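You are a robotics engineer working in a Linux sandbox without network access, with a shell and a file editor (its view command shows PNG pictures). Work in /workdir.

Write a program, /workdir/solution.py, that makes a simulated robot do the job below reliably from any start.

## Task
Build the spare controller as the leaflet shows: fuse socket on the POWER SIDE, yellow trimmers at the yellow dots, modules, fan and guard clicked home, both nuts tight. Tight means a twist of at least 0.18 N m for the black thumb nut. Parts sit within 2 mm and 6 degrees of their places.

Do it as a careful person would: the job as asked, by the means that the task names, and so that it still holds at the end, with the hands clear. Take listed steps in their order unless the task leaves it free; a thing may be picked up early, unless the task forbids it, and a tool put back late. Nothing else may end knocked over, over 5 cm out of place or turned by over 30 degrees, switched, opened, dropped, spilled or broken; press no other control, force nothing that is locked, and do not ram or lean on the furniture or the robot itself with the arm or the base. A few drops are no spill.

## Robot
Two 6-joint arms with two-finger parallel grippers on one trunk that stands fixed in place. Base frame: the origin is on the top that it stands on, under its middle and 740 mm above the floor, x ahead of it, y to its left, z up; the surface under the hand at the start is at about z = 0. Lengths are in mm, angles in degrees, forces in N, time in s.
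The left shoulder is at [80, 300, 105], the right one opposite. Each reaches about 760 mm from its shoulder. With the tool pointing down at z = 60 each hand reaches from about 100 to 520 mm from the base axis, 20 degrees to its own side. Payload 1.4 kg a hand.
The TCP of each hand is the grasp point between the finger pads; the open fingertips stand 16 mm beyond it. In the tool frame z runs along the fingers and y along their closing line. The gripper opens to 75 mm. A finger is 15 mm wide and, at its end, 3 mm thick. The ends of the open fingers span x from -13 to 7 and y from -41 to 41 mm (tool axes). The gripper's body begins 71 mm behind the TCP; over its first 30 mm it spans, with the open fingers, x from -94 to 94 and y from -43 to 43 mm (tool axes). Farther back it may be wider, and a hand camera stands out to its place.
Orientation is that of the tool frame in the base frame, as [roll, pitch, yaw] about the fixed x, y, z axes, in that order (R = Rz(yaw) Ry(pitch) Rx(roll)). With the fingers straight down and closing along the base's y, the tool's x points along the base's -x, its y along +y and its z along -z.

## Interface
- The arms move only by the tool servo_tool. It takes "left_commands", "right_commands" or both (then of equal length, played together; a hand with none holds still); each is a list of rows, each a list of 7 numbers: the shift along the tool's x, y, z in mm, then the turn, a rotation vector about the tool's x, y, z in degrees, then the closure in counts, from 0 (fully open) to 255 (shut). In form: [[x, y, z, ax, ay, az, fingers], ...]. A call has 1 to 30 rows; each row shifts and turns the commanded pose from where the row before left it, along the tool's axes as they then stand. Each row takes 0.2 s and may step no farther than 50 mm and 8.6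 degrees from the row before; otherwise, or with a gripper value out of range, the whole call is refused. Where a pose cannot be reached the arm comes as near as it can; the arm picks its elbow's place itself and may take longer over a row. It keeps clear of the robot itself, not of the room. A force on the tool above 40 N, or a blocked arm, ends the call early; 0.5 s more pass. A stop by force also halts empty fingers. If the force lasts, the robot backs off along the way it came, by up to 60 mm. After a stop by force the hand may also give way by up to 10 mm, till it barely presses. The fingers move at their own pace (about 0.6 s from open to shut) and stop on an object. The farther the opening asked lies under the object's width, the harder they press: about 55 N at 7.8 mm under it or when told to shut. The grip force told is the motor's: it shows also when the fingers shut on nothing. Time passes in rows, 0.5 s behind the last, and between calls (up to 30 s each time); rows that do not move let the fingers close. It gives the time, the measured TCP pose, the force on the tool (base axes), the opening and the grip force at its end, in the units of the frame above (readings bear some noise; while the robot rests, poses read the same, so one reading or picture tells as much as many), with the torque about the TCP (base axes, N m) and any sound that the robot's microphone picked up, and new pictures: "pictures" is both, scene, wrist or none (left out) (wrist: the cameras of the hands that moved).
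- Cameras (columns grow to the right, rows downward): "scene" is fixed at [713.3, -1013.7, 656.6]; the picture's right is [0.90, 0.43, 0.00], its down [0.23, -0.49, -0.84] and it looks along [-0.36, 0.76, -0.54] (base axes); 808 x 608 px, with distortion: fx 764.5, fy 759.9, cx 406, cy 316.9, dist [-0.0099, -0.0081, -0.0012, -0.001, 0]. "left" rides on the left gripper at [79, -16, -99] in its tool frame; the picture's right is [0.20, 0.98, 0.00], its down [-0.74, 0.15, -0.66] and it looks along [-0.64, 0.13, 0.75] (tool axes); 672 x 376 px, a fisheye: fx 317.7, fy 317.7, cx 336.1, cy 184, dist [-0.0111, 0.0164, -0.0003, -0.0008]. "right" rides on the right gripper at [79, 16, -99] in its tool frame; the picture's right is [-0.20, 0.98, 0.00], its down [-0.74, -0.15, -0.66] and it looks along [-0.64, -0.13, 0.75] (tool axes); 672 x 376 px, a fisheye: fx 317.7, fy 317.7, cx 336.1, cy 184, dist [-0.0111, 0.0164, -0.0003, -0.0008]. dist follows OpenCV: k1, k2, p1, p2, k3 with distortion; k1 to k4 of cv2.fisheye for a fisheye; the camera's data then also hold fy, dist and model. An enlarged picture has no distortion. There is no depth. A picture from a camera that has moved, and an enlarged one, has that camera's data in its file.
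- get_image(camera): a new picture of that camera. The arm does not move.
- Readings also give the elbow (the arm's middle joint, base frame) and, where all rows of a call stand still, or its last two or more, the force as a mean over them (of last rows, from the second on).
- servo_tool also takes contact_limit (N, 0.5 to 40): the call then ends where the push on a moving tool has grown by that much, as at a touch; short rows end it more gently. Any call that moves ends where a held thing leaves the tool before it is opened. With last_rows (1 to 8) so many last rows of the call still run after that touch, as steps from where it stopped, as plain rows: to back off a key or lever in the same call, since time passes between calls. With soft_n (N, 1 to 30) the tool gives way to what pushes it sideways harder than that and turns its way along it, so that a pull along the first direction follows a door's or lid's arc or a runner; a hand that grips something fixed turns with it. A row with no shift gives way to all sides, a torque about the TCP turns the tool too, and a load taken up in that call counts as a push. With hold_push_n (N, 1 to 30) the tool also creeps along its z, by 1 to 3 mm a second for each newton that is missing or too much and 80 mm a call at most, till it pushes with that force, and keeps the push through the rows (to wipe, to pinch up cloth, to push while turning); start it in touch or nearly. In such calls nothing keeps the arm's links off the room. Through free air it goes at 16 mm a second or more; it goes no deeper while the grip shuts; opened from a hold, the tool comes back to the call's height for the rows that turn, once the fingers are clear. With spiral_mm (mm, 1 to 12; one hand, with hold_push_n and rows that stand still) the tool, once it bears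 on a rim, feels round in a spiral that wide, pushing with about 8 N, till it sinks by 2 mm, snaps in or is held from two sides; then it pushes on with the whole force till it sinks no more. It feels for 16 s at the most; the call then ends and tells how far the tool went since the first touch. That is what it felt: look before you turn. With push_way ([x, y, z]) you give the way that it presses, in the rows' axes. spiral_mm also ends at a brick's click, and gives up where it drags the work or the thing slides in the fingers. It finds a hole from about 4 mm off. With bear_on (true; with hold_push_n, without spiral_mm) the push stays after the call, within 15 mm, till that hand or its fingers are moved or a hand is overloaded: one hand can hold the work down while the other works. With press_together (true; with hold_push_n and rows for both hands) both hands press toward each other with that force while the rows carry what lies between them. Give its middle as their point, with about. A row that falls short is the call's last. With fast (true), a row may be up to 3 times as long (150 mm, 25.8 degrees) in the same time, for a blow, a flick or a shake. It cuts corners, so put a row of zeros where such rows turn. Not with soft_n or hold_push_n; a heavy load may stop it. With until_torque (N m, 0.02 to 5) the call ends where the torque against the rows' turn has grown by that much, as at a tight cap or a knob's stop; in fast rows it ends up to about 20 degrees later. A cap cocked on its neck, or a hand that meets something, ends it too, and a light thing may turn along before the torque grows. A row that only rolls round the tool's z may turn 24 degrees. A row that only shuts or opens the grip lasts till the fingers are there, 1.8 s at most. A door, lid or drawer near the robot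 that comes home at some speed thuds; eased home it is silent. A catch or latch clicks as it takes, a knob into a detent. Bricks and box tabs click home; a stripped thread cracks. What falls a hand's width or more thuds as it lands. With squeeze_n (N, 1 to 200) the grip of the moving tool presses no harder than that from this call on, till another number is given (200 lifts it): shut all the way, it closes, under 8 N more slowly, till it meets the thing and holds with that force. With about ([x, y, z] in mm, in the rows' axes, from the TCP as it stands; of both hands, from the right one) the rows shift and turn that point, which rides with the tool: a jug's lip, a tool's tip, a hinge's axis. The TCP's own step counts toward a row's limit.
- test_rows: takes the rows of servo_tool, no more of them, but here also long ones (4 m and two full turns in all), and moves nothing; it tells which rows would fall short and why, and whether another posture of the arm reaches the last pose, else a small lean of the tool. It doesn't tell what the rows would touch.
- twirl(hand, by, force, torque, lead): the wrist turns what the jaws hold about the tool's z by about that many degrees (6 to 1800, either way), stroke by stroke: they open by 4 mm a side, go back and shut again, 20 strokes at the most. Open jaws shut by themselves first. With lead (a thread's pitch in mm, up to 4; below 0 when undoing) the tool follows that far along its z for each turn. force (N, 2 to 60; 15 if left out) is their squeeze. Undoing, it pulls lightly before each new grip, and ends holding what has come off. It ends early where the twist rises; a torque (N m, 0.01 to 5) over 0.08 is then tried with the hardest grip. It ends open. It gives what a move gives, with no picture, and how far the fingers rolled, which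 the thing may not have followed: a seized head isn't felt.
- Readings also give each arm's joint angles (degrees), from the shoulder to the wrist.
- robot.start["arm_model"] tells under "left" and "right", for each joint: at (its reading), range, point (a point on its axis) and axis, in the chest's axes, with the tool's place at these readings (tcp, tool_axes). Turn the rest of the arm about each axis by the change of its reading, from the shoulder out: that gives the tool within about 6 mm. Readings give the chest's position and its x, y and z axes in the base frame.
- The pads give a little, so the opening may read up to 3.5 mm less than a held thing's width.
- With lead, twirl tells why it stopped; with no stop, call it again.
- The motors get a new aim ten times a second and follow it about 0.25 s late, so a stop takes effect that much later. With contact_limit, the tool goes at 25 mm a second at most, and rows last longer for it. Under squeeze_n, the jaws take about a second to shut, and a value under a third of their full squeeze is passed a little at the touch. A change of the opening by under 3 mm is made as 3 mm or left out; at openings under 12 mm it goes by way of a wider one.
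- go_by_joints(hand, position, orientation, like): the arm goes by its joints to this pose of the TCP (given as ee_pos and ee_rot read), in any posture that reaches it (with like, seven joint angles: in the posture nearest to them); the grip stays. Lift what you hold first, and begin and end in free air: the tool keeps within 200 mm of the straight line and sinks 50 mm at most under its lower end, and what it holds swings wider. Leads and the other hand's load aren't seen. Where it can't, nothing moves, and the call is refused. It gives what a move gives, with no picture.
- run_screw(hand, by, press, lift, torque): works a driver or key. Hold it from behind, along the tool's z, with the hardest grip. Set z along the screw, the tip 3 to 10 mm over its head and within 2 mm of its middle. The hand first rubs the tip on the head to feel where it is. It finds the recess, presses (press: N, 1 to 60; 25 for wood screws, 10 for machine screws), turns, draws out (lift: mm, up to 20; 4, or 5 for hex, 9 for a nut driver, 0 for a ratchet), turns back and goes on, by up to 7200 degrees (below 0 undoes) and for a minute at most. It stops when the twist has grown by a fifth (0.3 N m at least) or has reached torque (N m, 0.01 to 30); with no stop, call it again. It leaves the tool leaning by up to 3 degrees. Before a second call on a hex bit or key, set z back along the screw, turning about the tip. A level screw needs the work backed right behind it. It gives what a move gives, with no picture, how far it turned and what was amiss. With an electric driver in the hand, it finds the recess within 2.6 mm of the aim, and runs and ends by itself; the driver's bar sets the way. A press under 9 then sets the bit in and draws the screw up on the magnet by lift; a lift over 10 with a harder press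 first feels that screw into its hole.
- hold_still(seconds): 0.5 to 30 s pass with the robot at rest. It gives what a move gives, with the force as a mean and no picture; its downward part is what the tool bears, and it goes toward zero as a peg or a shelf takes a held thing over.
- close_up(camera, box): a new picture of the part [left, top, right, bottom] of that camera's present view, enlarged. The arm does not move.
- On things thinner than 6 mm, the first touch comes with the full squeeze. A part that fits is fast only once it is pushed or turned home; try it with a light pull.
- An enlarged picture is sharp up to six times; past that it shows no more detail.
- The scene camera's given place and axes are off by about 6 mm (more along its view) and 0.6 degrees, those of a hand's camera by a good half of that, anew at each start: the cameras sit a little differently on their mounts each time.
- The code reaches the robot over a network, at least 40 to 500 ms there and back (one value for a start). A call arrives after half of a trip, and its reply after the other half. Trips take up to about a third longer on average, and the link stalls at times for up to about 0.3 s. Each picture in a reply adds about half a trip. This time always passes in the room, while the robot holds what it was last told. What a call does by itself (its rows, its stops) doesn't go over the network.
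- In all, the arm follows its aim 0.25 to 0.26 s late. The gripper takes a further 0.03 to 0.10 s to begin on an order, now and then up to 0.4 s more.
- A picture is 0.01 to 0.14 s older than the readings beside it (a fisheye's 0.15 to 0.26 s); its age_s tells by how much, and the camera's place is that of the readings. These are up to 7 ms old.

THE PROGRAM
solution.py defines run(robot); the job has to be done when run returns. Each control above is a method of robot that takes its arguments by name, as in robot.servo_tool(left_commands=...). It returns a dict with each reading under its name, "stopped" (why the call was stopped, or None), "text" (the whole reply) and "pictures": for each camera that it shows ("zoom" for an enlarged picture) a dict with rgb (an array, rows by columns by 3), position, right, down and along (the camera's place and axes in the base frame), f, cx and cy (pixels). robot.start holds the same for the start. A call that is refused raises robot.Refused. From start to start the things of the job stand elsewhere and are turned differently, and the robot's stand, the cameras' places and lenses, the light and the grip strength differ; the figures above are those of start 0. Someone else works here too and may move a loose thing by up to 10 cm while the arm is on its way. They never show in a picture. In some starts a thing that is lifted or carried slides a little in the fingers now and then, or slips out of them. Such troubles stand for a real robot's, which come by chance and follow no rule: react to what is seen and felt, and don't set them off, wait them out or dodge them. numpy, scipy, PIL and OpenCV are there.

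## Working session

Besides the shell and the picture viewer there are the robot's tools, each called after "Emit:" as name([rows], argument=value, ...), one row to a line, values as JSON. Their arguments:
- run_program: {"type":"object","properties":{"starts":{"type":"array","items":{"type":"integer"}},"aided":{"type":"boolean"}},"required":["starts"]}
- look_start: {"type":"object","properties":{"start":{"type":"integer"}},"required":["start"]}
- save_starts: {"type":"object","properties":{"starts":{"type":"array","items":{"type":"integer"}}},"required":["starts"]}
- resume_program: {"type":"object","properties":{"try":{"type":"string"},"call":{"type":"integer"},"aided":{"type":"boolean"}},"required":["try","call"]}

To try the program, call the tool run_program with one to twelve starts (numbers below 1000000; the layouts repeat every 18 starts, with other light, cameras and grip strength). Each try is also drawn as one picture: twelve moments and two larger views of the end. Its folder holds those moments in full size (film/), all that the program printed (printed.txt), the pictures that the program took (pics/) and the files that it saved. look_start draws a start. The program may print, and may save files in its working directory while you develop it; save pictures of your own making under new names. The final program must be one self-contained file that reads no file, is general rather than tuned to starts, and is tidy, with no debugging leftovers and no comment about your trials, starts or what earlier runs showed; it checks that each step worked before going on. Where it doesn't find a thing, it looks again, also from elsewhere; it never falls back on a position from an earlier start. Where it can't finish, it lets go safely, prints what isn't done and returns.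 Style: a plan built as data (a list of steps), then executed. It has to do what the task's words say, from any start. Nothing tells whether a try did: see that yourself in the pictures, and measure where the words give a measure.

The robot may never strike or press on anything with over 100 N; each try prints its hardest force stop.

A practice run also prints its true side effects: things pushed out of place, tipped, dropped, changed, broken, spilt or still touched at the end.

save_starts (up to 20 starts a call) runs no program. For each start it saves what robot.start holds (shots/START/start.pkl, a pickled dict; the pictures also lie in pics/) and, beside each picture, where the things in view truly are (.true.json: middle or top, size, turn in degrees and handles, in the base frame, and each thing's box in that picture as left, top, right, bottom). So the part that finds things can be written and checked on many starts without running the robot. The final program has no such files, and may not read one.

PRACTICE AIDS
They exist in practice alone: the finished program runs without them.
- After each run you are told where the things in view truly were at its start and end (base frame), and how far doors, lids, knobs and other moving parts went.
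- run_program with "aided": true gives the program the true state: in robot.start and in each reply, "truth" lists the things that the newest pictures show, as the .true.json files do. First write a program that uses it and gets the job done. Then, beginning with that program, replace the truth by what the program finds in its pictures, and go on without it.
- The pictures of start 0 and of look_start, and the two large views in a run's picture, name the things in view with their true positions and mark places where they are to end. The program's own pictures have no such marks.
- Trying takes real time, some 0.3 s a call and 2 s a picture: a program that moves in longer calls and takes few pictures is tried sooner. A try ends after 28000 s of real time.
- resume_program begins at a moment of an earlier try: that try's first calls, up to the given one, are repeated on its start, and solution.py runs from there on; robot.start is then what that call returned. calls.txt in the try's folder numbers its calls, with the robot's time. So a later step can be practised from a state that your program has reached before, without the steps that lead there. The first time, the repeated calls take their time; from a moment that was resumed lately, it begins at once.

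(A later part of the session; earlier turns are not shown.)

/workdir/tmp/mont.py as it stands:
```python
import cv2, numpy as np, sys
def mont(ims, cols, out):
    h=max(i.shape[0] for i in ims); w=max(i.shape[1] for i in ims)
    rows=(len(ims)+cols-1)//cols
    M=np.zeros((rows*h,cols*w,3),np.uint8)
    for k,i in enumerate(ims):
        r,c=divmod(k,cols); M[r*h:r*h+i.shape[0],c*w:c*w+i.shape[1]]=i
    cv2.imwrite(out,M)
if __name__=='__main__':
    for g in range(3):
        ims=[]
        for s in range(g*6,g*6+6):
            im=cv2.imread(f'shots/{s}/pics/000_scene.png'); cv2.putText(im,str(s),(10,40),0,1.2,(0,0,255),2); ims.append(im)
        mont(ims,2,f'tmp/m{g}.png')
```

Emit:
run_program(starts=[127,148,150,151,152,153,158,160,167,173])

```text
start 127: the program ran to its end; ended at 2838 s after 1165 calls; force stops 0; side effects: none; picture: runs/060_start127/film.png
truly, at the start (base frame, mm): circuit board middle [121.0, 44.0, 16.0], turned 129.0 degrees; blue hood middle [340.0, 220.0, 23.0], turned 20.0 degrees; motor driver middle [229.0, -155.0, 8.0], turned -111.0 degrees; motor driver middle [701.0, -306.0, 8.0], turned -30.0 degrees; motor driver middle [691.0, -411.0, 8.0], turned -97.0 degrees; motor driver middle [438.0, -394.0, 8.0], turned 47.0 degrees; motor driver middle [379.0, -267.0, 8.0], turned -31.0 degrees; red fuse middle [522.0, -237.0, 4.0], turned -82.0 degrees; terminal block middle [357.0, -172.0, 11.0], turned -19.0 degrees; radio module middle [591.0, -540.0, 8.0], turned 141.0 degrees; black fan middle [622.0, -205.0, 10.0], turned 105.0 degrees; white fan guard middle [762.0, -269.0, 5.0], turned 64.0 degrees; black thumb nut middle [451.0, -105.0, 8.0], turned 85.0 degrees; black thumb nut middle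 [468.0, -41.0, 8.0], turned -59.0 degrees; leaflet middle [611.0, 45.0, 133.0], turned -45.0 degrees; l-shaped letter middle [718.0, -562.0, 9.0], turned 125.0 degrees
truly, at the end (base frame, mm): circuit board middle [385.0, -179.0, 20.0], turned -45.0 degrees; blue hood middle [384.0, -181.0, 38.0], turned -45.0 degrees; motor driver middle [423.0, -179.0, 24.0], turned -46.0 degrees; motor driver middle [441.0, -197.0, 24.0], turned -46.0 degrees; red fuse middle [329.0, -170.0, 23.0], turned -46.0 degrees; terminal block middle [360.0, -204.0, 23.0], turned -45.0 degrees; black fan middle [384.0, -181.0, 61.0], turned 45.0 degrees; white fan guard middle [384.0, -181.0, 69.0], turned 135.0 degrees; black thumb nut middle [433.0, -228.0, 58.0], turned -128.0 degrees; black thumb nut middle [337.0, -132.0, 58.0], turned 44.0 degrees; leaflet middle [-192.0, 558.0, 133.0], turned -45.0 degrees; blue motor plate middle [-211.0, 298.0, 6.0], turned -49.0 degrees; roller base middle [-375.0, 375.0, 51.0], turned -45.0 degrees; stepper motor middle [-123.0, 228.0, 36.0], turned 55.0 degrees
board: the terminal block is not where it was
driver 3: the right arm was stopped: stopped in row 21 (right hand): the held thing left the tool; the commanded pose is now the measured one
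hood: the right arm was stopped: stopped in row 6 (right hand): the held thing left the tool; the commanded pose is now the measured one
The controller is built.

start 148: the program ran to its end; ended at 2390 s after 1012 calls; force stops 1, the hardest at 43 N; side effects: none; picture: runs/060_start148/film.png
truly, at the start (base frame, mm): circuit board middle [188.0, 641.0, 17.0], turned -11.0 degrees; blue hood middle [478.0, 805.0, 23.0], turned -124.0 degrees; motor driver middle [468.0, 49.0, 8.0], turned 97.0 degrees; motor driver middle [395.0, 161.0, 8.0], turned 31.0 degrees; motor driver middle [459.0, 431.0, 8.0], turned 134.0 degrees; motor driver middle [451.0, 149.0, 8.0], turned -44.0 degrees; motor driver middle [266.0, 443.0, 14.0], turned -23.0 degrees; red fuse middle [177.0, 248.0, 4.0], turned 36.0 degrees; terminal block middle [406.0, 415.0, 7.0], turned 132.0 degrees; black fan middle [381.0, 252.0, 10.0], turned 121.0 degrees; white fan guard middle [489.0, 165.0, 5.0], turned -79.0 degrees; black thumb nut middle [342.0, 636.0, 8.0], turned 79.0 degrees; black thumb nut middle [448.0, 310.0, 8.0], turned -173.0 degrees; routed sign board middle [295.0, -400.0, 9.0], turned -90.0 degrees; o-shaped letter middle [430.0, -135.0, 9.0], turned -70.0 degrees; e-shaped letter middle [345.0, -135.0, 9.0], turned -115.0 degrees
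truly, at the end (base frame, mm): circuit board middle [295.0, 449.0, 20.0], turned -90.0 degrees; blue hood middle [294.0, 449.0, 38.0], turned -90.0 degrees; motor driver middle [322.0, 397.0, 24.0], turned -90.0 degrees; motor driver middle [322.0, 449.0, 24.0], turned -90.0 degrees; motor driver middle [321.0, 501.0, 24.0], turned -90.0 degrees; motor driver middle [322.0, 423.0, 24.0], turned -90.0 degrees; motor driver middle [321.0, 475.0, 24.0], turned -90.0 degrees; terminal block middle [260.0, 449.0, 23.0], turned 91.0 degrees; black fan middle [294.0, 449.0, 61.0], turned -180.0 degrees; white fan guard middle [294.0, 449.0, 69.0], turned 0.0 degrees; black thumb nut middle [295.0, 518.0, 58.0], turned 142.0 degrees; black thumb nut middle [295.0, 382.0, 58.0], turned -78.0 degrees
The controller is built.

start 150: the program ran to its end; ended at 2038 s after 1011 calls; force stops 1, the hardest at 40 N; side effects: none; picture: runs/060_start150/film.png
truly, at the start (base frame, mm): circuit board middle [159.0, 655.0, 10.0], turned -82.0 degrees; blue hood middle [414.0, 862.0, 23.0], turned 74.0 degrees; motor driver middle [419.0, 338.0, 8.0], turned 144.0 degrees; motor driver middle [378.0, 264.0, 8.0], turned -99.0 degrees; motor driver middle [383.0, 555.0, 8.0], turned -51.0 degrees; motor driver middle [280.0, 500.0, 12.0], turned 84.0 degrees; motor driver middle [373.0, 139.0, 8.0], turned -50.0 degrees; red fuse middle [104.0, 430.0, 4.0], turned 59.0 degrees; terminal block middle [465.0, 621.0, 7.0], turned -151.0 degrees; radio module middle [205.0, 180.0, 8.0], turned 169.0 degrees; black fan middle [376.0, 419.0, 10.0], turned -69.0 degrees; white fan guard middle [478.0, 200.0, 5.0], turned 88.0 degrees; black thumb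 nut middle [389.0, 613.0, 8.0], turned 41.0 degrees; black thumb nut middle [474.0, 510.0, 8.0], turned 98.0 degrees; routed sign board middle [295.0, -300.0, 9.0], turned -90.0 degrees; leaflet middle [599.0, -300.0, 133.0], turned -90.0 degrees
truly, at the end (base frame, mm): circuit board middle [295.0, 549.0, 20.0], turned -90.0 degrees; blue hood middle [294.0, 550.0, 38.0], turned 90.0 degrees; motor driver middle [322.0, 549.0, 24.0], turned -90.0 degrees; motor driver middle [322.0, 523.0, 24.0], turned -89.0 degrees; motor driver middle [322.0, 601.0, 24.0], turned -90.0 degrees; motor driver middle [322.0, 575.0, 24.0], turned -90.0 degrees; motor driver middle [322.0, 497.0, 24.0], turned -90.0 degrees; red fuse middle [262.0, 595.0, 23.0], turned 91.0 degrees; terminal block middle [260.0, 549.0, 23.0], turned 90.0 degrees; black fan middle [294.0, 550.0, 61.0], turned 0.0 degrees; white fan guard middle [294.0, 550.0, 69.0], turned -180.0 degrees; black thumb nut middle [295.0, 482.0, 58.0], turned -131.0 degrees; black thumb nut middle [295.0, 618.0, 58.0], turned -94.0 degrees
The controller is built.

start 151: the program ran to its end; ended at 2253 s after 1041 calls; force stops 0; side effects: none; picture: runs/060_start151/film.png
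truly, at the start (base frame, mm): circuit board middle [232.0, -125.0, 17.0], turned 49.0 degrees; blue hood middle [255.0, 108.0, 23.0], turned -36.0 degrees; motor driver middle [416.0, -381.0, 8.0], turned -131.0 degrees; motor driver middle [357.0, -47.0, 8.0], turned 162.0 degrees; motor driver middle [586.0, -513.0, 8.0], turned 84.0 degrees; motor driver middle [301.0, -241.0, 8.0], turned 32.0 degrees; motor driver middle [437.0, -274.0, 8.0], turned 153.0 degrees; red fuse middle [321.0, -370.0, 4.0], turned -21.0 degrees; terminal block middle [529.0, -529.0, 7.0], turned -142.0 degrees; radio module middle [632.0, -188.0, 8.0], turned -122.0 degrees; black fan middle [717.0, -217.0, 10.0], turned -34.0 degrees; white fan guard middle [719.0, -406.0, 5.0], turned -142.0 degrees; black thumb nut middle [427.0, 28.0, 8.0], turned 82.0 degrees; black thumb nut middle [548.0, -252.0, 8.0], turned 169.0 degrees; leaflet middle [611.0, 45.0, 133.0], turned -45.0 degrees; l-shaped letter middle [718.0, -562.0, 9.0], turned 125.0 degrees
truly, at the end (base frame, mm): circuit board middle [385.0, -180.0, 20.0], turned -45.0 degrees; blue hood middle [385.0, -180.0, 38.0], turned 135.0 degrees; motor driver middle [368.0, -124.0, 24.0], turned -45.0 degrees; radio module middle [395.0, -235.0, 22.0], turned 135.0 degrees; black fan middle [385.0, -180.0, 61.0], turned 45.0 degrees; white fan guard middle [385.0, -180.0, 69.0], turned 45.0 degrees; black thumb nut middle [337.0, -132.0, 58.0], turned 87.0 degrees; black thumb nut middle [433.0, -228.0, 58.0], turned -45.0 degrees; leaflet middle [-192.0, 558.0, 133.0], turned -45.0 degrees; blue motor plate middle [-211.0, 298.0, 6.0], turned -49.0 degrees; stepper motor middle [-123.0, 228.0, 36.0], turned 55.0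 degrees
The controller is built.

start 152: the program ran to its end; ended at 2799 s after 1057 calls; force stops 0; side effects: none; picture: runs/060_start152/film.png
truly, at the start (base frame, mm): circuit board middle [176.0, -143.0, 10.0], turned 172.0 degrees; blue hood middle [323.0, 38.0, 23.0], turned -42.0 degrees; motor driver middle [665.0, -216.0, 8.0], turned -120.0 degrees; motor driver middle [502.0, -249.0, 8.0], turned 70.0 degrees; motor driver middle [495.0, -444.0, 8.0], turned -164.0 degrees; motor driver middle [386.0, -138.0, 12.0], turned -54.0 degrees; motor driver middle [448.0, -104.0, 8.0], turned 122.0 degrees; red fuse middle [382.0, -368.0, 4.0], turned 6.0 degrees; terminal block middle [715.0, -301.0, 7.0], turned -134.0 degrees; radio module middle [742.0, -390.0, 8.0], turned 60.0 degrees; black fan middle [580.0, -218.0, 10.0], turned 136.0 degrees; white fan guard middle [739.0, -186.0, 5.0], turned -134.0 degrees; black thumb nut middle [407.0, -52.0, 8.0], turned 1.0 degrees; black thumb nut middle [495.0, -73.0, 8.0], turned 8.0 degrees; leaflet middle [577.0, 59.0, 133.0], turned -46.0 degrees
truly, at the end (base frame, mm): circuit board middle [386.0, -180.0, 20.0], turned -45.0 degrees; blue hood middle [385.0, -181.0, 38.0], turned -45.0 degrees; motor driver middle [405.0, -161.0, 24.0], turned -45.0 degrees; motor driver middle [387.0, -143.0, 24.0], turned -45.0 degrees; motor driver middle [424.0, -179.0, 24.0], turned -45.0 degrees; motor driver middle [368.0, -124.0, 24.0], turned -45.0 degrees; terminal block middle [361.0, -205.0, 23.0], turned -45.0 degrees; radio module middle [396.0, -235.0, 23.0], turned 135.0 degrees; black fan middle [385.0, -181.0, 61.0], turned -45.0 degrees; white fan guard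 middle [385.0, -181.0, 69.0], turned -45.0 degrees; black thumb nut middle [337.0, -132.0, 58.0], turned -171.0 degrees; black thumb nut middle [433.0, -228.0, 58.0], turned 152.0 degrees; leaflet middle [-192.0, 558.0, 133.0], turned -45.0 degrees
The controller is built.

start 153: the program ran to its end; ended at 2420 s after 1086 calls; force stops 0; side effects: none; picture: runs/060_start153/film.png
truly, at the start (base frame, mm): circuit board middle [159.0, -36.0, 18.0], turned 39.0 degrees; blue hood middle [330.0, 50.0, 23.0], turned -34.0 degrees; motor driver middle [432.0, -187.0, 12.0], turned -52.0 degrees; motor driver middle [380.0, -466.0, 8.0], turned -111.0 degrees; motor driver middle [512.0, -147.0, 8.0], turned 26.0 degrees; motor driver middle [713.0, -262.0, 8.0], turned 55.0 degrees; motor driver middle [275.0, -187.0, 8.0], turned 172.0 degrees; red fuse middle [338.0, -276.0, 4.0], turned 113.0 degrees; terminal block middle [639.0, -260.0, 7.0], turned 146.0 degrees; radio module middle [570.0, -276.0, 8.0], turned -124.0 degrees; black fan middle [592.0, -168.0, 10.0], turned 176.0 degrees; white fan guard middle [660.0, -321.0, 5.0], turned -57.0 degrees; black thumb nut middle [447.0, -113.0, 8.0], turned -134.0 degrees; black thumb nut middle [524.0, -69.0, 8.0], turned 89.0 degrees; leaflet middle [611.0, 45.0, 133.0], turned -45.0 degrees; l-shaped letter middle [718.0, -562.0, 9.0], turned 125.0 degrees
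truly, at the end (base frame, mm): circuit board middle [385.0, -180.0, 20.0], turned -45.0 degrees; blue hood middle [386.0, -180.0, 38.0], turned 135.0 degrees; motor driver middle [404.0, -161.0, 24.0], turned -46.0 degrees; motor driver middle [386.0, -142.0, 24.0], turned -45.0 degrees; motor driver middle [422.0, -179.0, 24.0], turned -45.0 degrees; terminal block middle [360.0, -204.0, 23.0], turned 135.0 degrees; radio module middle [394.0, -235.0, 22.0], turned 135.0 degrees; black fan middle [386.0, -180.0, 61.0], turned -45.0 degrees; white fan guard middle [386.0, -180.0, 69.0], turned 135.0 degrees; black thumb nut middle [337.0, -132.0, 58.0], turned 150.0 degrees; black thumb nut middle [433.0, -228.0, 58.0], turned 77.0 degrees
driver 4: the driver has slipped
The controller is built.

start 158: the program ran to its end; ended at 2220 s after 1044 calls; force stops 0; side effects: none; picture: runs/060_start158/film.png
truly, at the start (base frame, mm): circuit board middle [103.0, -90.0, 17.0], turned -162.0 degrees; blue hood middle [260.0, 125.0, 23.0], turned -171.0 degrees; motor driver middle [362.0, -113.0, 8.0], turned -66.0 degrees; motor driver middle [501.0, -565.0, 8.0], turned -64.0 degrees; motor driver middle [403.0, -551.0, 8.0], turned -137.0 degrees; motor driver middle [448.0, -376.0, 8.0], turned -61.0 degrees; motor driver middle [694.0, -363.0, 8.0], turned -62.0 degrees; red fuse middle [273.0, -441.0, 4.0], turned -2.0 degrees; terminal block middle [542.0, -238.0, 7.0], turned -94.0 degrees; radio module middle [543.0, -650.0, 8.0], turned 176.0 degrees; black fan middle [621.0, -259.0, 10.0], turned 63.0 degrees; white fan guard middle [725.0, -443.0, 5.0], turned 79.0 degrees; black thumb nut middle [486.0, -215.0, 8.0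], turned 41.0 degrees; black thumb nut middle [494.0, -307.0, 8.0], turned 121.0 degrees; leaflet middle [611.0, -26.0, 133.0], turned -45.0 degrees
truly, at the end (base frame, mm): circuit board middle [371.0, -270.0, 55.0], turned -42.0 degrees; blue hood middle [260.0, 125.0, 23.0], turned -171.0 degrees; motor driver middle [362.0, -113.0, 8.0], turned -66.0 degrees; motor driver middle [501.0, -565.0, 8.0], turned -64.0 degrees; motor driver middle [403.0, -551.0, 8.0], turned -137.0 degrees; motor driver middle [448.0, -376.0, 8.0], turned -61.0 degrees; motor driver middle [694.0, -363.0, 8.0], turned -62.0 degrees; red fuse middle [273.0, -441.0, 4.0], turned -2.0 degrees; terminal block middle [542.0, -238.0, 7.0], turned -94.0 degrees; radio module middle [543.0, -650.0, 8.0], turned 176.0 degrees; black fan middle [621.0, -259.0, 10.0], turned 63.0 degrees; white fan guard middle [725.0, -443.0, 5.0], turned 79.0 degrees; black thumb nut middle [486.0, -215.0, 8.0], turned 41.0 degrees; black thumb nut middle [494.0, -307.0, 8.0], turned 121.0 degrees; leaflet middle [-192.0, 487.0, 133.0], turned -45.0 degrees
board: the right arm was stopped: stopped in row 4 (right hand): the held thing left the tool; the commanded pose is now the measured one
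board: the board is nowhere to be found
board: the board is nowhere to be found
board: the board is nowhere to be found
board: the board is nowhere to be found
board: the board is nowhere to be found
board: the board is nowhere to be found
board: the board is nowhere to be found
board: the board is nowhere to be found
board: the board is nowhere to be found
Not done: board, driver 1, driver 2, driver 3, driver 4, driver 5, radio, terminal block, fuse, hood, fan, guard, nut 1, nut 2

start 160: the program ran to its end; ended at 2155 s after 1044 calls; force stops 0; side effects: none; picture: runs/060_start160/film.png
truly, at the start (base frame, mm): circuit board middle [124.0, -101.0, 15.0], turned 154.0 degrees; blue hood middle [264.0, 109.0, 23.0], turned -53.0 degrees; motor driver middle [702.0, -310.0, 8.0], turned 20.0 degrees; motor driver middle [449.0, -88.0, 8.0], turned -73.0 degrees; motor driver middle [398.0, -245.0, 14.0], turned 114.0 degrees; motor driver middle [496.0, -485.0, 8.0], turned -99.0 degrees; motor driver middle [378.0, -359.0, 8.0], turned 102.0 degrees; red fuse middle [529.0, -194.0, 4.0], turned 109.0 degrees; terminal block middle [587.0, -174.0, 7.0], turned 27.0 degrees; radio module middle [430.0, -426.0, 8.0], turned -116.0 degrees; black fan middle [651.0, -252.0, 10.0], turned 22.0 degrees; white fan guard middle [759.0, -276.0, 5.0], turned -57.0 degrees; black thumb nut middle [375.0, -14.0, 8.0], turned 27.0 degrees; black thumb nut middle [504.0, -142.0, 8.0], turned 101.0 degrees; leaflet middle [606.0, 34.0, 133.0], turned -47.0 degrees; l-shaped letter middle [718.0, -562.0, 9.0], turned 125.0 degrees
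truly, at the end (base frame, mm): circuit board middle [385.0, -179.0, 20.0], turned -45.0 degrees; blue hood middle [385.0, -179.0, 38.0], turned -45.0 degrees; motor driver middle [423.0, -179.0, 24.0], turned -45.0 degrees; motor driver middle [368.0, -123.0, 24.0], turned -45.0 degrees; red fuse middle [329.0, -170.0, 23.0], turned 135.0 degrees; terminal block middle [360.0, -204.0, 23.0], turned -45.0 degrees; black fan middle [385.0, -179.0, 61.0], turned -45.0 degrees; white fan guard middle [385.0, -179.0, 69.0], turned -45.0 degrees; black thumb nut middle [337.0, -132.0, 58.0], turned -142.0 degrees; black thumb nut middle [433.0, -228.0, 58.0], turned -135.0 degrees; leaflet middle [-192.0, 558.0, 133.0], turned -45.0 degrees; blue motor plate middle [-211.0, 298.0, 6.0], turned -49.0 degrees; stepper motor middle [-123.0, 228.0, 36.0], turned 55.0 degrees
The controller is built.

start 167: the program ran to its end; ended at 2815 s after 1243 calls; force stops 0; side effects: none; picture: runs/060_start167/film.png
truly, at the start (base frame, mm): circuit board middle [264.0, 391.0, 16.0], turned 106.0 degrees; blue hood middle [475.0, 376.0, 23.0], turned 6.0 degrees; motor driver middle [126.0, -244.0, 8.0], turned -168.0 degrees; motor driver middle [192.0, 124.0, 8.0], turned -67.0 degrees; motor driver middle [574.0, -273.0, 8.0], turned -57.0 degrees; motor driver middle [145.0, -20.0, 8.0], turned -90.0 degrees; motor driver middle [570.0, -200.0, 8.0], turned -74.0 degrees; red fuse middle [204.0, -108.0, 4.0], turned 108.0 degrees; terminal block middle [309.0, -318.0, 7.0], turned -177.0 degrees; radio module middle [153.0, -183.0, 8.0], turned -106.0 degrees; black fan middle [453.0, -76.0, 10.0], turned -30.0 degrees; white fan guard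 middle [402.0, -179.0, 5.0], turned 89.0 degrees; black thumb nut middle [395.0, 165.0, 8.0], turned 166.0 degrees; black thumb nut middle [392.0, 74.0, 8.0], turned -78.0 degrees; t-shaped letter middle [345.0, -455.0, 9.0], turned 175.0 degrees; l-shaped letter middle [260.0, -455.0, 9.0], turned 80.0 degrees
truly, at the end (base frame, mm): circuit board middle [296.0, 50.0, 20.0], turned -90.0 degrees; blue hood middle [295.0, 51.0, 38.0], turned -90.0 degrees; terminal block middle [261.0, 50.0, 23.0], turned 90.0 degrees; black fan middle [295.0, 51.0, 61.0], turned -180.0 degrees; white fan guard middle [295.0, 51.0, 69.0], turned 180.0 degrees; black thumb nut middle [295.0, -18.0, 58.0], turned -92.0 degrees; black thumb nut middle [295.0, 118.0, 58.0], turned -178.0 degrees; orange cable clip middle [65.0, 695.0, 13.0], turned -90.0 degrees
driver 4: the right arm was stopped: out of reach
The controller is built.

start 173: the program ran to its end; ended at 2604 s after 1066 calls; force stops 0; side effects: none; picture: runs/060_start173/film.png
truly, at the start (base frame, mm): circuit board middle [138.0, 111.0, 10.0], turned 88.0 degrees; blue hood middle [385.0, 349.0, 23.0], turned -83.0 degrees; motor driver middle [463.0, -218.0, 8.0], turned -82.0 degrees; motor driver middle [234.0, -72.0, 8.0], turned 163.0 degrees; motor driver middle [149.0, -6.0, 8.0], turned -174.0 degrees; motor driver middle [460.0, -285.0, 8.0], turned 175.0 degrees; motor driver middle [103.0, -56.0, 8.0], turned -154.0 degrees; red fuse middle [361.0, -64.0, 4.0], turned 137.0 degrees; terminal block middle [475.0, -39.0, 7.0], turned -132.0 degrees; radio module middle [155.0, -110.0, 8.0], turned 161.0 degrees; black fan middle [436.0, -109.0, 10.0], turned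 170.0 degrees; white fan guard middle [382.0, -337.0, 5.0], turned 111.0 degrees; black thumb nut middle [418.0, 102.0, 8.0], turned -90.0 degrees; black thumb nut middle [451.0, 23.0, 8.0], turned 155.0 degrees; t-shaped letter middle [345.0, -455.0, 9.0], turned 175.0 degrees; l-shaped letter middle [260.0, -455.0, 9.0], turned 80.0 degrees
truly, at the end (base frame, mm): blue hood middle [296.0, 50.0, 38.0], turned -90.0 degrees; red fuse middle [262.0, 96.0, 23.0], turned -90.0 degrees; terminal block middle [261.0, 50.0, 23.0], turned -90.0 degrees; black fan middle [296.0, 50.0, 61.0], turned 0.0 degrees; white fan guard middle [296.0, 50.0, 69.0], turned -180.0 degrees; black thumb nut middle [295.0, 118.0, 58.0], turned -50.0 degrees; black thumb nut middle [295.0, -18.0, 58.0], turned -122.0 degrees
radio: the radio is not where it was
The controller is built.
```

View /workdir/runs/060_start158/film.png

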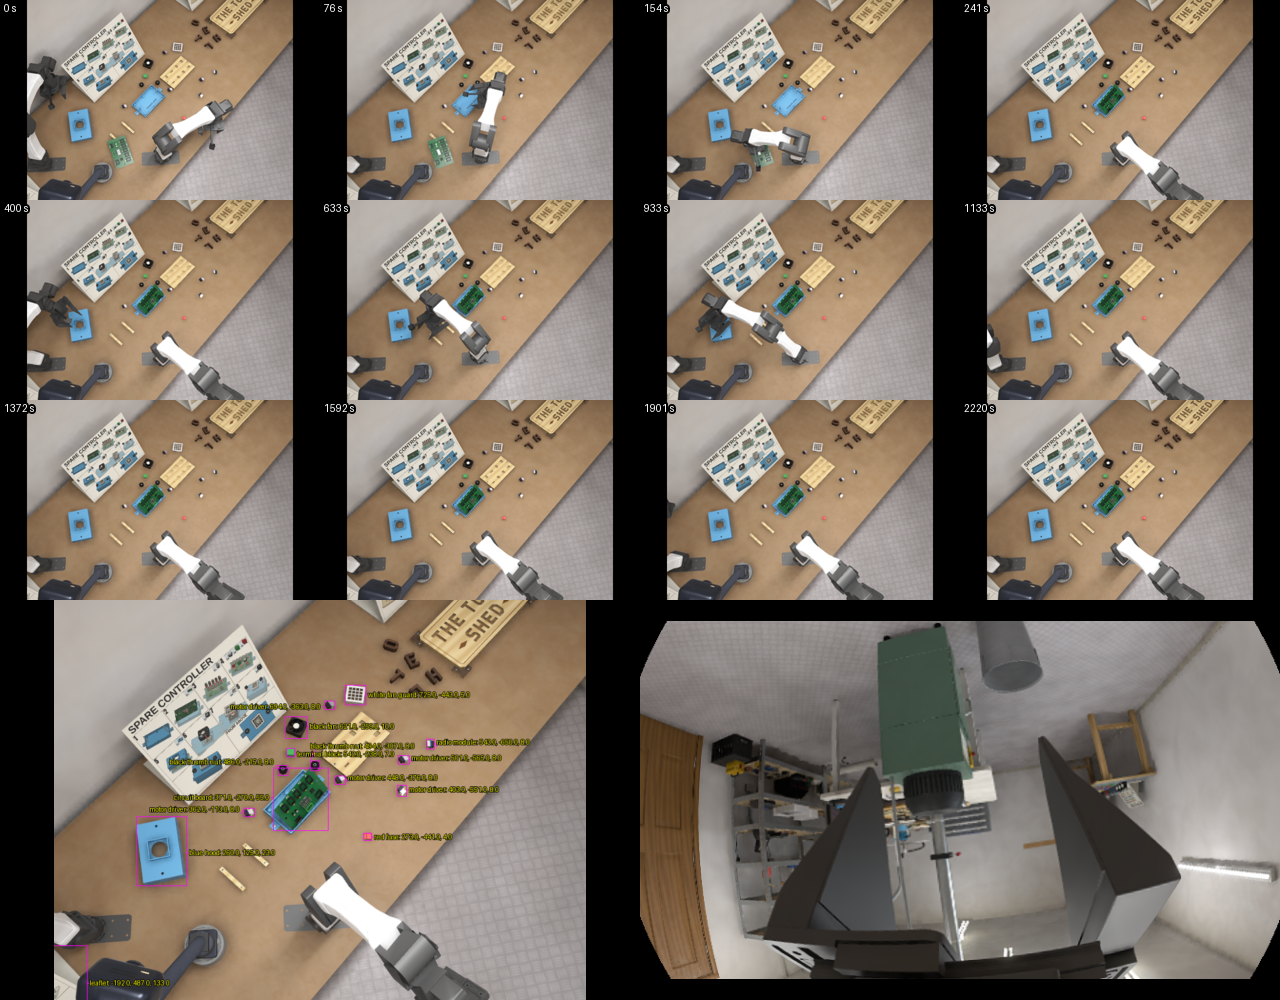

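```bash
cd /workdir; sed -n 1,110p runs/060_start158/calls.txt | cut -c1-220 | tail -62; ls runs/060_start158/pics | head -80 | tr '\n' ' '
```

```text
49 116.9 s close_up
50 119.6 s servo_tool
51 120.4 s go_by_joints
52 120.5 s close_up
53 135.3 s servo_tool
54 138.3 s servo_tool
55 139.1 s go_by_joints
56 145.7 s servo_tool
57 148.3 s servo_tool
58 149.1 s go_by_joints
59 149.2 s close_up
60 151.2 s servo_tool
61 152.2 s servo_tool
62 153.7 s servo_tool
63 154.7 s servo_tool
64 155.7 s servo_tool
65 157.4 s servo_tool
66 157.5 s close_up
67 162.4 s servo_tool
68 163.2 s go_by_joints
69 163.3 s close_up
70 166.3 s servo_tool
71 167.1 s go_by_joints
72 168.0 s servo_tool
73 169.8 s servo_tool
74 174.3 s servo_tool
75 175.1 s go_by_joints
76 175.1 s close_up
77 180.5 s servo_tool
78 181.3 s go_by_joints
79 181.4 s close_up
80 184.4 s servo_tool
81 185.8 s servo_tool
82 186.8 s servo_tool
83 188.6 s servo_tool
84 188.6 s close_up
85 194.4 s servo_tool
86 195.2 s go_by_joints
87 195.2 s close_up
88 195.8 s close_up
89 199.9 s servo_tool
90 200.7 s servo_tool
91 201.7 s servo_tool
92 202.4 s go_by_joints
93 204.2 s servo_tool
94 207.3 s servo_tool
95 208.1 s go_by_joints
96 208.1 s close_up
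97 221.7 s servo_tool
98 222.5 s go_by_joints
99 222.5 s close_up
100 237.8 s servo_tool
101 240.6 s servo_tool
102 240.7 s get_image
103 240.8 s close_up
104 240.9 s close_up
105 241.1 s close_up
106 241.2 s close_up
107 241.4 s close_up
108 241.5 s close_up
109 241.6 s close_up
110 241.8 s close_up
000_left.json 000_left.png 000_right.json 000_right.png 000_scene.json 000_scene.png 008_scene.json 008_scene.png 009_zoom.json 009_zoom.png 010_zoom.json 010_zoom.png 011_zoom.json 011_zoom.png 012_zoom.json 012_zoom.png 013_zoom.json 013_zoom.png 014_zoom.json 014_zoom.png 015_zoom.json 015_zoom.png 016_zoom.json 016_zoom.png 017_zoom.json 017_zoom.png 022_zoom.json 022_zoom.png 023_zoom.json 023_zoom.png 027_zoom.json 027_zoom.png 031_zoom.json 031_zoom.png 035_zoom.json 035_zoom.png 039_zoom.json 039_zoom.png 048_zoom.json 048_zoom.png 049_zoom.json 049_zoom.png 053_zoom.json 053_zoom.png 057_zoom.json 057_zoom.png 060_zoom.json 060_zoom.png 064_zoom.json 064_zoom.png 073_zoom.json 073_zoom.png 081_zoom.json 081_zoom.png 085_zoom.json 085_zoom.png 093_zoom.json 093_zoom.png 096_zoom.json 096_zoom.png 1000_zoom.json 1000_zoom.png 1001_zoom.json 1001_zoom.png 1002_zoom.json 1002_zoom.png 1003_zoom.json 1003_zoom.png 1004_zoom.json 1004_zoom.png 1005_zoom.json 1005_zoom.png 1006_zoom.json 1006_zoom.png 1007_zoom.json 1007_zoom.png 1008_zoom.json 1008_zoom.png 1012_zoom.json 1012_zoom.png 
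```

```bash
cd /workdir && cat src/j_look.py
```

```text
# ---------------------------------------------------------------- looking

SPOTTING_ORDER = ("hood", "tray", "board", "rail", "fuse", "terminal block", "driver", "radio", "fan", "guard", "nut")
LOOKOUT = (-15, 71, 83, -16, 86)    # the left arm's joints past the first, for its camera to look down from high up


def lettering(view, base_pose):
    """How much more print the base's floor shows on its -y side than on its +y side."""
    def print_on(side):
        strip = np.stack(np.meshgrid(np.linspace(-36, 36, 144), side * np.linspace(19, 27, 16), [3]), -1)[:, :, 0]
        light = view.tones_at(view.project(carry(base_pose, strip)))[..., 0]
        return np.median(light.reshape(16, 9, 16).std((0, 2)))
    return print_on(-1) - print_on(1)


class Looker(Mover):
    """Keeps the knowledge of the bench up to date."""

    def __init__(self, robot):
        super().__init__(robot)
        self.calibration = None
        self.scene, self.scene_error = robot.start["pictures"]["scene"], np.eye(4)

    def with_arms(self, view):
        for arm in self.arms:
            view.arms += arm.bodies(arm.joints)
            if arm.held:
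                arm.held.pose = arm.tool @ arm.hold
        return view

    def picture(self, arm, point, radius):
        return self.with_arms(arm.view(point, radius))

    def overview(self):
        """The scene camera's view, with the arms turned out of its way."""
        for arm in self.arms:
            self.park(arm)
        view = self.with_arms(scene_view(self.robot))
        view.camera = self.scene_error @ view.camera
        return view

    def sweep_for_base(self):
        """Looks for the base with the hands' cameras, from so high up that this needs no map."""
        for arm, turn in itertools.product(self.arms, (50, 15, -20, -55)):
            self.park(self.other(arm))
            self.park(arm, np.r_[turn, LOOKOUT] * (arm.side, 1, 1, 1, arm.side, arm.side))
            view = self.picture(arm, arm.foot + carry(spin(z=turn * arm.side), (320, 0, 0)), 230)
            self.bench.spot(view, "hood")
            if seen := self.bench.spot(view, "base"):
                return seen
        raise Trouble("the base is not to be seen")

    def spot_all(self, view, close):
        for name in SPOTTING_ORDER:
            self.bench.spot(view, name, close)
        self.bench.chart(view)

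    def get_bearings(self):
        """Finds the base, its POWER SIDE, the leaflet and the parts, and makes the cameras agree."""
        self.bench.things, self.scene_error = [], np.eye(4)
        view = self.overview()
        hoods, bases = self.bench.spot(view, "hood"), self.bench.spot(view, "base")
        seen = (bases or self.sweep_for_base())[0]
        base = self.bench.one("base")
        base.pose, base.seated = pose(seen[:3, 3] * (1, 1, 0), (0, 0, heading(seen[:3, 0]))), True
        self.bench.spot_leaflet(view)
        self.calibration = Calibration(self.arms, base.pose)
        side = self.calibrate(min(self.arms, key=lambda arm: norm(arm.foot - base.middle)))
        if abs(side) < 0.1:
            raise Trouble("the words POWER SIDE are not to be read")
        base.pose, base.error = base.pose @ spin(z=180 * (side < 0)), 1.5
        if bases or hoods:
            mark = base if bases else self.find("hood", base.middle)
            turn = aligning(carry((bases or hoods)[0], 10 * UP) - view.eye, carry(mark.pose, 10 * UP) - view.eye)
            self.scene_error = pose(view.eye) @ turn @ pose(-view.eye)
        view.camera, self.bench.things = self.scene_error @ view.camera, [base]
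        self.bench.spot_leaflet(view)
        self.spot_all(view, close=False)
        self.survey(base.middle, 115)
        for name in ("hood", "board"):
            if self.bench.lacks(name):
                self.search(name)

    def calibrate(self, arm):
        """Looks at the work from several sides; tells on which side the base's floor is lettered."""
        base, sides = self.bench.one("base"), []
        work = max((thing for name in ("base", "board", "hood") for thing in self.bench.all(name)
                    if base.spans(thing.middle) and (thing.seated or thing.error < 2)),
                   key=lambda thing: thing.pose[2, 3])
        for roll, pitch in ((0, 170), (70, 150), (-70, 150), (0, 125), (40, 170), (-40, 135), (0, 150)):
            def liking(joints):
                return (abs(joints[:, 5] - roll) + abs(joints[:, 1:4].sum(1) - pitch)) / 30
            joints = self.vantage(arm, work.pose[:3, 3], 280, liking=liking)
            if joints is None:
                continue
            arm.open_to(30, now=False)
            self.travel(arm, joints)
            if not sides and not arm.find_mount():
                continue
            view = self.picture(arm, work.middle, 135 if sides else 190)
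            self.bench.veil(view, work, base)
            guesses = [work.pose @ spin(z=yaw) for yaw in ((0,) if sides else range(-8, 9, 2))]
            fit = view.locate(work.kind, guesses, 25 if sides else 70, (20, 6), apart=1)
            fit = view.mend(work.kind.shape, fit, (20, 6))
            DEV("calibrate", view, [(work.kind.shape, fit)], offset(fit.pose, work.pose))
            if fit.merit > 0.5:
                sides.append(lettering(view, fit.pose))
                found = self.calibration.add(arm, fit.pose @ inv(work.pose) @ base.pose, fit.spread)
                change = nearest(base.kind, found, base.pose) @ inv(base.pose)
                self.scene_error = change @ self.scene_error
                for thing in self.bench.things:
                    thing.pose = change @ thing.pose
                DEV("trim", None, [], np.r_[arm.trim, sum(sides)])
            if len(sides) == 4:
                break
        arm.calibrated = len(sides) > 1
        if not arm.calibrated:
            raise Trouble(f"the {arm.name} hand's camera does not find the {work.kind.name}")
        return sum(sides)

    def face(self, point, distance, slant=0):
        """Brings a hand's camera over a point; gives that arm, or None if neither gets there."""
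        for arm in sorted(self.arms, key=lambda arm: (not arm.calibrated, norm(arm.foot - point))):
            joints = self.vantage(arm, point, distance, slant)
            if joints is not None and not arm.calibrated:
                with suppress(Trouble):
                    self.calibrate(arm)
            if joints is not None and arm.calibrated:
                arm.open_to(FULL_OPENING, now=False)
                self.travel(arm, joints)
                return arm
        return None

    def survey(self, point, radius):
        """Looks down on a place with a hand's camera, and finds all loose things there anew."""
        arm, bench = self.face(point, 1.2 * radius + 110), self.bench
        if arm is None:
            return
        view = self.picture(arm, point, radius)
        bench.veil(view, *bench.loose())
        shown = [thing for thing in bench.loose() if view.outline(thing.kind.shape, thing.pose, 100)[-1] > 0.8]
        bench.things = [thing for thing in bench.things if thing not in shown]
        self.spot_all(view, close=True)
        for thing in shown:
            if bench.lacks(thing.kind.name) and not bench.taken(thing):
                bench.veil(view)
                fit = view.locate(thing.kind, [thing.pose], 12, (6, 6, 4, 4, 4, 6))
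                if fit.score > GOOD_FIT:
                    bench.put(thing, fit.pose)
                if (fit.score > GOOD_FIT or not on_map(bench.bare, thing.middle)) and not bench.taken(thing):
                    thing.error = 1.5 if fit.score > GOOD_FIT else max(thing.error, 5.0)
                    bench.things.append(thing)
        DEV("survey", view, [(t.kind.shape, Fit(t.pose)) for t in self.bench.loose()], point)

    def search(self, name):
        """Looks for a loose part: from afar, then with the hands' cameras wherever the bench is not bare."""
        bench, base = self.bench, self.bench.one("base")
        self.spot_all(self.overview(), close=False)
        doubt = cv2.blur(np.float32(~bench.bare & (bench.heights(self.arms[0], clutter=0) < 2)), (151, 151))
        grid = carry(base.pose, [(x, y, 0) for x in range(-480, 481, 160) for y in range(-320, 321, 160)])
        grid = [point for point in grid if point[0] > 60 and on_map(doubt, point) > 0]
        for point in sorted(grid, key=lambda point: norm(point - base.middle) / 1000 - min(on_map(doubt, point), 0.2)):
            if bench.loose(name):
                break
            self.survey(point, 135)
        if not bench.loose(name):
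            raise Trouble(f"the {name} is nowhere to be found")

    def find(self, name, point):
        """The loose part of a kind that is nearest to a point, as a close look shows it."""
        bench = self.bench
        for _ in range(5):
            if not bench.loose(name):
                self.search(name)
            thing = min(bench.loose(name), key=lambda each: norm(each.middle - point))
            point, thing.error = thing.middle, max(thing.error, 5.0)
            self.survey(point, thing.kind.shape.radius + 65)
            found = [each for each in bench.loose(name) if norm(each.middle - point) < 40 and each.error < 2]
            if found:
                return min(found, key=lambda each: norm(each.middle - point))
            bench.things = [each for each in bench.things if each is not thing]
            self.survey(point, 150)
        raise Trouble(f"the {name} is not to be made out")

    def sight(self, arm, thing, reach, spread):
        """The pose of a thing as this hand's camera sees it from where it is."""
        kind, shape = thing.kind, thing.kind.shape
        view = self.picture(arm, thing.middle, 1.1 * shape.radius + reach)
        self.bench.veil(view, thing)
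        starts = view.locate(kind, [thing.pose], reach, spread), view.refine(shape, thing.pose, spread, reach / 4, 300)
        fit = view.hunt(shape, thing.pose, spread, [start.pose for start in starts])
        if shape.radius > 45 and fit.edges < 0.68:
            mended = view.mend(shape, fit, (8, 2.5))
            DEV("mend " + kind.name, view, [(shape, mended), (shape, fit)], offset(thing.pose, mended.pose))
            fit = mended if mended.merit > fit.merit + 0.08 else fit
        if kind.fallen and fit.edges < 0.74:        # it may lie in another way than was thought
            for other in self.bench.sightings(view, kind, close=True)[:1]:
                DEV("other " + kind.name, view, [(shape, other), (shape, fit)], offset(thing.pose, other.pose))
                fit = other if other.merit > fit.merit + 0.08 else fit
        DEV("sight " + kind.name, view, [(shape, fit)], offset(thing.pose, fit.pose))
        if not fit.likely:
            raise Trouble(f"the {kind.name} is not where it was")
        return nearest(kind, fit.pose, thing.pose)

    def watch(self, thing, host):
        """The pose of a thing in the frame of its host, as the scene camera sees the two; None if it does not."""
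        view = self.with_arms(scene_detail(self.robot, self.scene, host.middle, host.kind.shape.radius + 15))
        view.camera = self.scene_error @ view.camera
        self.bench.veil(view, host)
        first = view.refine(host.kind.shape, host.pose, (3, 0.7), 3)
        under = view.hunt(host.kind.shape, host.pose, (3, 0.7), [first.pose])
        self.bench.veil(view, thing, host)
        guess = under.pose @ inv(host.pose) @ thing.pose
        starts = [guess @ pose((x, y, 0)) for x, y in itertools.product((-6, -3, 0, 3, 6), repeat=2)]
        over = view.hunt(thing.kind.shape, guess, (3, 3, 2, 0.7, 0.7, 1), starts)
        DEV("watch " + thing.kind.name, view, [(thing.kind.shape, over), (host.kind.shape, under)], np.r_[offset(host.pose, under.pose), offset(inv(host.pose) @ thing.pose, inv(under.pose) @ over.pose)])
        return inv(under.pose) @ over.pose if min(under.score, over.score) > 0.7 * GOOD_FIT else None
```

```bash
cd /workdir && cat src/f_bench.py
```

```text
# ---------------------------------------------------------------- the bench

MAP_CORNER, MAP_SIZE = np.array([-500, -1000]), (1500, 2000)
CLUTTER_HEIGHT = 22
GOOD_FIT = 0.42


@dataclass(eq=False)
class Thing:
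    kind: Kind
    pose: np.ndarray
    error: float = 4.0      # how far off its pose may be
    seated: bool = False

    @property
    def middle(self):
        return carry(self.pose, self.kind.shape.middle)

    @property
    def foot(self):
        return self.kind.foot(self.pose)

    def towing_points(self, way):
        """Where a fingertip may draw it this way: on its top, so far back that it does not tip; or behind it."""
        corners = carry(self.pose, self.kind.shape.corners) - self.middle
        halves = np.ptp(self.kind.shape.corners, axis=0) / 2
        half = min(abs(corners @ way).max(), 1 / abs(way @ self.pose[:3, :3] / halves).max())
        top = corners[:, 2].max()
        return (self.middle + top * UP + np.clip(half - 3.2 * top, 4 - half, 0) * way,
                self.middle + (3 - top) * UP - (half + 8) * way)

    def spans(self, point):
        """Whether a point lies over or under it."""
        return (abs(carry(inv(self.pose), point))[:2] < self.kind.shape.bounds[0, 1, :2]).all()


def on_map(grid, points):
    cells = np.clip(np.round(points[..., :2] - MAP_CORNER).astype(int), 0, np.array(MAP_SIZE) - 1)
    return grid[cells[..., 1], cells[..., 0]]


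def nearest(kind, frame, reference):
    """Of the poses in which a part looks the same, the one nearest to a reference."""
    return min((frame @ turn for turn in kind.turns), key=lambda each: norm(turn_of(inv(reference) @ each)))


def levelled(view, kind, fit):
    """The fit of a part that rests level, if that does about as well."""
    for rest, turn in itertools.product([*kind.rests, *kind.fallen], kind.turns):
        up = (fit.pose @ turn)[:3, :3] @ rest[2, :3]
        if angle_between(up, UP) < 6 and kind.shape.radius < 45:
            middle = carry(fit.pose, kind.shape.middle)
            guess = pose(middle) @ aligning(up, UP) @ pose(-middle) @ fit.pose
            level = view.refine(kind.shape, guess, (5, 5, 3, 0.5, 0.5, 5), 1)
            return level if level.score > fit.score - 0.06 else fit
    return fit


class Bench:
    """What is known of the things on the bench, and of the room that they leave."""

    def __init__(self, arms):
        self.arms, self.things = arms, []
        self.seen, self.bare = np.zeros((2, *MAP_SIZE[::-1]), bool)

    def all(self, name):
        return [thing for thing in self.things if thing.kind.name == name]

    def one(self, name):
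        return self.all(name)[0]

    def lacks(self, name):
        return KINDS[name].count - len(self.all(name))

    def loose(self, name=None):
        held = [arm.held for arm in self.arms]
        return [thing for thing in (self.all(name) if name else self.things)
                if thing.kind.pinches and not thing.seated and thing not in held]

    def fixtures(self):
        return [(STAND, np.eye(4))] + [(BACKDROP, leaflet.pose) for leaflet in self.all("leaflet")]

    def veil(self, view, *but):
        """Tells a view what may hide things in it."""
        things = [(thing.kind.shape, thing.pose) for thing in self.things if thing not in but]
        view.blockers = self.fixtures() + things + view.arms

    def level(self, kind, point):
        """The height at which a kind of thing would lie at this point."""
        if kind.shape.radius > 45:
            return RIM * any(base.spans(point) for base in self.all("base"))
        return max([thing.pose[2, 3] + thing.kind.floor for thing in self.things
                    if thing.kind.floor and thing.kind is not kind and thing.pose[2, 2] > 0.7 and thing.spans(point)],
                   default=0.0)

    def put(self, thing, frame):
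        """Notes where a loose thing was seen. Its height is known better than the cameras tell it."""
        thing.pose = frame
        level = self.level(thing.kind, thing.middle)
        gap = thing.foot - level
        propped = thing.kind.name == "board" and (gap > 3 or level > 0)
        if abs(gap) < 8 + 4 * thing.error and not propped:
            thing.pose = moved(frame, -gap * UP)

    def heights(self, arm, *but, clutter=CLUTTER_HEIGHT):
        """A map of the heights that this arm's hand has to clear."""
        others = [body for other in self.arms for body in other.bodies(other.parked)[:1 if other is arm else None]]
        bodies = [(shape, frame, 8.0) for shape, frame in self.fixtures() + others]
        bodies += [(thing.kind.shape, thing.pose, thing.error) for thing in self.things
                   if thing not in (*but, arm.held) and thing.kind.name != "leaflet"]
        solids = [(carry(frame, np.r_[solid.foot, solid.top]), margin)
                  for shape, frame, margin in bodies for solid in shape.solids]
        grid = np.float32(self.seen & ~self.bare) * clutter
        layer = np.zeros_like(grid)
        for corners, margin in sorted(solids, key=lambda solid: solid[0][:, 2].max()):
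            paint_over(layer, corners[:, :2] - MAP_CORNER, corners[:, 2].max(), margin)
        return np.maximum(grid, layer)

    def chart(self, view):
        """Notes where the view shows bare bench, and where something unknown."""
        self.veil(view)
        ground = inv(view.camera) @ pose((*MAP_CORNER, 4))
        seen, bare = (cv2.warpPerspective(np.uint8(mask), view.lens @ ground[:3, [0, 1, 3]], MAP_SIZE,
                                          flags=cv2.WARP_INVERSE_MAP | cv2.INTER_NEAREST)
                      for mask in (~view.covered(margin=8), view.bench > 0.5))
        ahead = np.greater.outer(ground[2, 1] * np.arange(MAP_SIZE[1]) + ground[2, 3],
                                 -ground[2, 0] * np.arange(MAP_SIZE[0]))
        seen = (seen > 0) & ahead
        odd = cv2.morphologyEx(np.uint8(seen & (bare == 0)), cv2.MORPH_OPEN, np.ones((7, 7)))
        known = np.zeros_like(odd)
        for thing in self.things:
            paint_over(known, carry(thing.pose, thing.kind.shape.corners)[:, :2] - MAP_CORNER, 1, 12)
        self.bare[seen] = odd[seen] == 0
        self.seen = (self.seen | seen) & (self.bare | (known == 0))

    def taken(self, thing):
        """Whether one of its kind, or a loose thing of about its size, is known in a thing's place already."""
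        radius = thing.kind.shape.radius
        rivals = [other for other in self.things if other.kind is thing.kind
                  or not other.seated and 0.5 < other.kind.shape.radius / radius < 2]
        return any(norm(other.middle - thing.middle) < (0.9 if other.kind is thing.kind else 0.6) * radius
                   for other in rivals)

    def within_station(self, point):
        bases = self.all("base")
        return not bases or norm(point[:2] - bases[0].middle[:2]) < 560

    def sightings(self, view, kind, close):
        """Fits of a kind of part to the unexplained patches of its paint, the best first."""
        radius, fits = kind.shape.radius, []
        give = 1 if radius < 30 or kind.name in ("base", "board", "hood") else 0.3 if close else 0.03
        spread = (radius / 2, radius / 2, 4 if close else give * (1.5 + radius / 25), 3 * give, 3 * give, 15)
        for pixel in view.seeds(kind)[:12]:
            level = self.level(kind, view.on_level(pixel, 12)[0])
            point = view.on_level(pixel, level + 10)[0]
            if not self.within_station(point):
                continue
            attitudes = kind.attitudes(15 if radius < 45 else 7.5)
            guesses = [kind.resting(each, point, level) for each in attitudes]
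            fit = view.locate(kind, guesses, 0.8 * radius, spread)
            if kind.name == "nut":      # its two ends look much alike: it stands upright unless it clearly does not
                standing = view.locate(kind, [each for each in guesses if each[2, 2] > 0.7], radius, spread, apart=10)
                fit = standing if standing.score > (0.75 if fit.pose[2, 2] < 0.7 else 1) * fit.score else fit
            if close and fit.score < 0.65 and fit.paints > 0.3 and (kind.lying or kind.name == "board"):
                leans = [spin(z=way) @ spin(x=25 if kind.lying else 8) @ spin(z=-way) for way in range(0, 360, 60)]
                guesses = [kind.resting(lean @ each, point, level) for lean in leans for each in attitudes]
                leaning = view.locate(kind, guesses, 0.8 * radius, (10, 10, 4, 12, 12, 15), keep=10)
                fit = leaning if leaning.score > fit.score + 0.05 else fit
            fits.append(levelled(view, kind, fit) if close else fit)
        return sorted(fits, key=lambda fit: -fit.evidence)

    def spot(self, view, name, close=False):
        """Adds such things of a kind as are lacking and show in the view; gives their poses as seen."""
        kind, seen = KINDS[name], []
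        if not self.lacks(name):
            return seen
        self.veil(view)
        for fit in self.sightings(view, kind, close):
            thing = Thing(kind, fit.pose, 1.5 if close else 5.0)
            self.put(thing, fit.pose)
            if fit.evidence > GOOD_FIT and fit.shown > 0.5 and self.lacks(name) and not self.taken(thing):
                self.things.append(thing)
                seen.append(fit.pose)
                DEV("spot " + name, view, [(kind.shape, fit)], np.r_[thing.middle, fit.pose[2, 3] - thing.pose[2, 3]], quiet=True)
        return seen

    def spot_leaflet(self, view):
        """The leaflet leans somewhere along a long side of the base."""
        self.veil(view)
        base = self.one("base")
        level = pose(base.middle * (1, 1, 0), (0, 0, heading(base.pose[:3, 0])))
        guesses = [level @ turn @ pose((x, y, 0)) for turn in base.kind.turns
                   for x in (-40, 0, 40) for y in range(190, 260, 20)]
        fit = max((view.refine(LEAFLET, guess, (20, 20, 0.1, 0.1, 0.1, 5), 20, 200) for guess in guesses),
                  key=lambda fit: fit.evidence)
        if fit.score < 0.1:
            raise Trouble("the leaflet is not to be seen")
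        self.things.append(Thing(KINDS["leaflet"], fit.pose))
```

```bash
cd /workdir && sed -n 84,100p runs/060_start158/calls.txt; ls runs/060_start158/pics/*.png | sed 's/.*\///' | sort -n | sed -n 18,60p | tr '\n' ' '; ls runs/060_start158/film; cat tmp/mm.py
```

```text
84 188.6 s close_up
85 194.4 s servo_tool
86 195.2 s go_by_joints
87 195.2 s close_up
88 195.8 s close_up
89 199.9 s servo_tool
90 200.7 s servo_tool
91 201.7 s servo_tool
92 202.4 s go_by_joints
93 204.2 s servo_tool
94 207.3 s servo_tool
95 208.1 s go_by_joints
96 208.1 s close_up
97 221.7 s servo_tool
98 222.5 s go_by_joints
99 222.5 s close_up
100 237.8 s servo_tool
035_zoom.png 039_zoom.png 048_zoom.png 049_zoom.png 053_zoom.png 057_zoom.png 060_zoom.png 064_zoom.png 073_zoom.png 081_zoom.png 085_zoom.png 093_zoom.png 096_zoom.png 102_zoom.png 106_zoom.png 107_zoom.png 116_zoom.png 120_zoom.png 124_scene.png 125_zoom.png 126_zoom.png 127_zoom.png 128_zoom.png 129_zoom.png 130_zoom.png 131_zoom.png 132_zoom.png 133_zoom.png 137_zoom.png 146_zoom.png 154_zoom.png 158_zoom.png 161_zoom.png 164_zoom.png 168_zoom.png 171_zoom.png 174_zoom.png 177_zoom.png 181_zoom.png 184_zoom.png 187_zoom.png 191_zoom.png 199_zoom.png 00_0s.png
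01_76s.png
02_154s.png
03_241s.png
04_400s.png
05_633s.png
06_933s.png
07_1133s.png
08_1372s.png
09_1592s.png
10_1901s.png
11_2220s.png
import sys,cv2
sys.path.insert(0,'/workdir/tmp')
from mont import mont
out=sys.argv[1]; cols=int(sys.argv[2]); 
sc=1.0; fs=sys.argv[3:]
if fs[0].startswith('x'): sc=float(fs[0][1:]); fs=fs[1:]
ims=[]
for f in fs:
    im=cv2.imread(f)
    if sc!=1: im=cv2.resize(im,None,fx=sc,fy=sc,interpolation=cv2.INTER_AREA if sc<1 else cv2.INTER_CUBIC)
    cv2.putText(im,f.split('/')[-1][:-4],(4,16),0,0.55,(0,0,255),1); ims.append(im)
mont(ims,cols,out)
```

```bash
cd /workdir && P=runs/060_start158/pics; python tmp/mm.py tmp/a.png 3 x0.7 $P/093_zoom.png $P/096_zoom.png $P/102_zoom.png $P/106_zoom.png $P/107_zoom.png $P/116_zoom.png $P/120_zoom.png $P/137_zoom.png $P/146_zoom.png; python -c "
import cv2;print(cv2.imread('tmp/a.png').shape)"
```

```text
(1410, 1410, 3)
```

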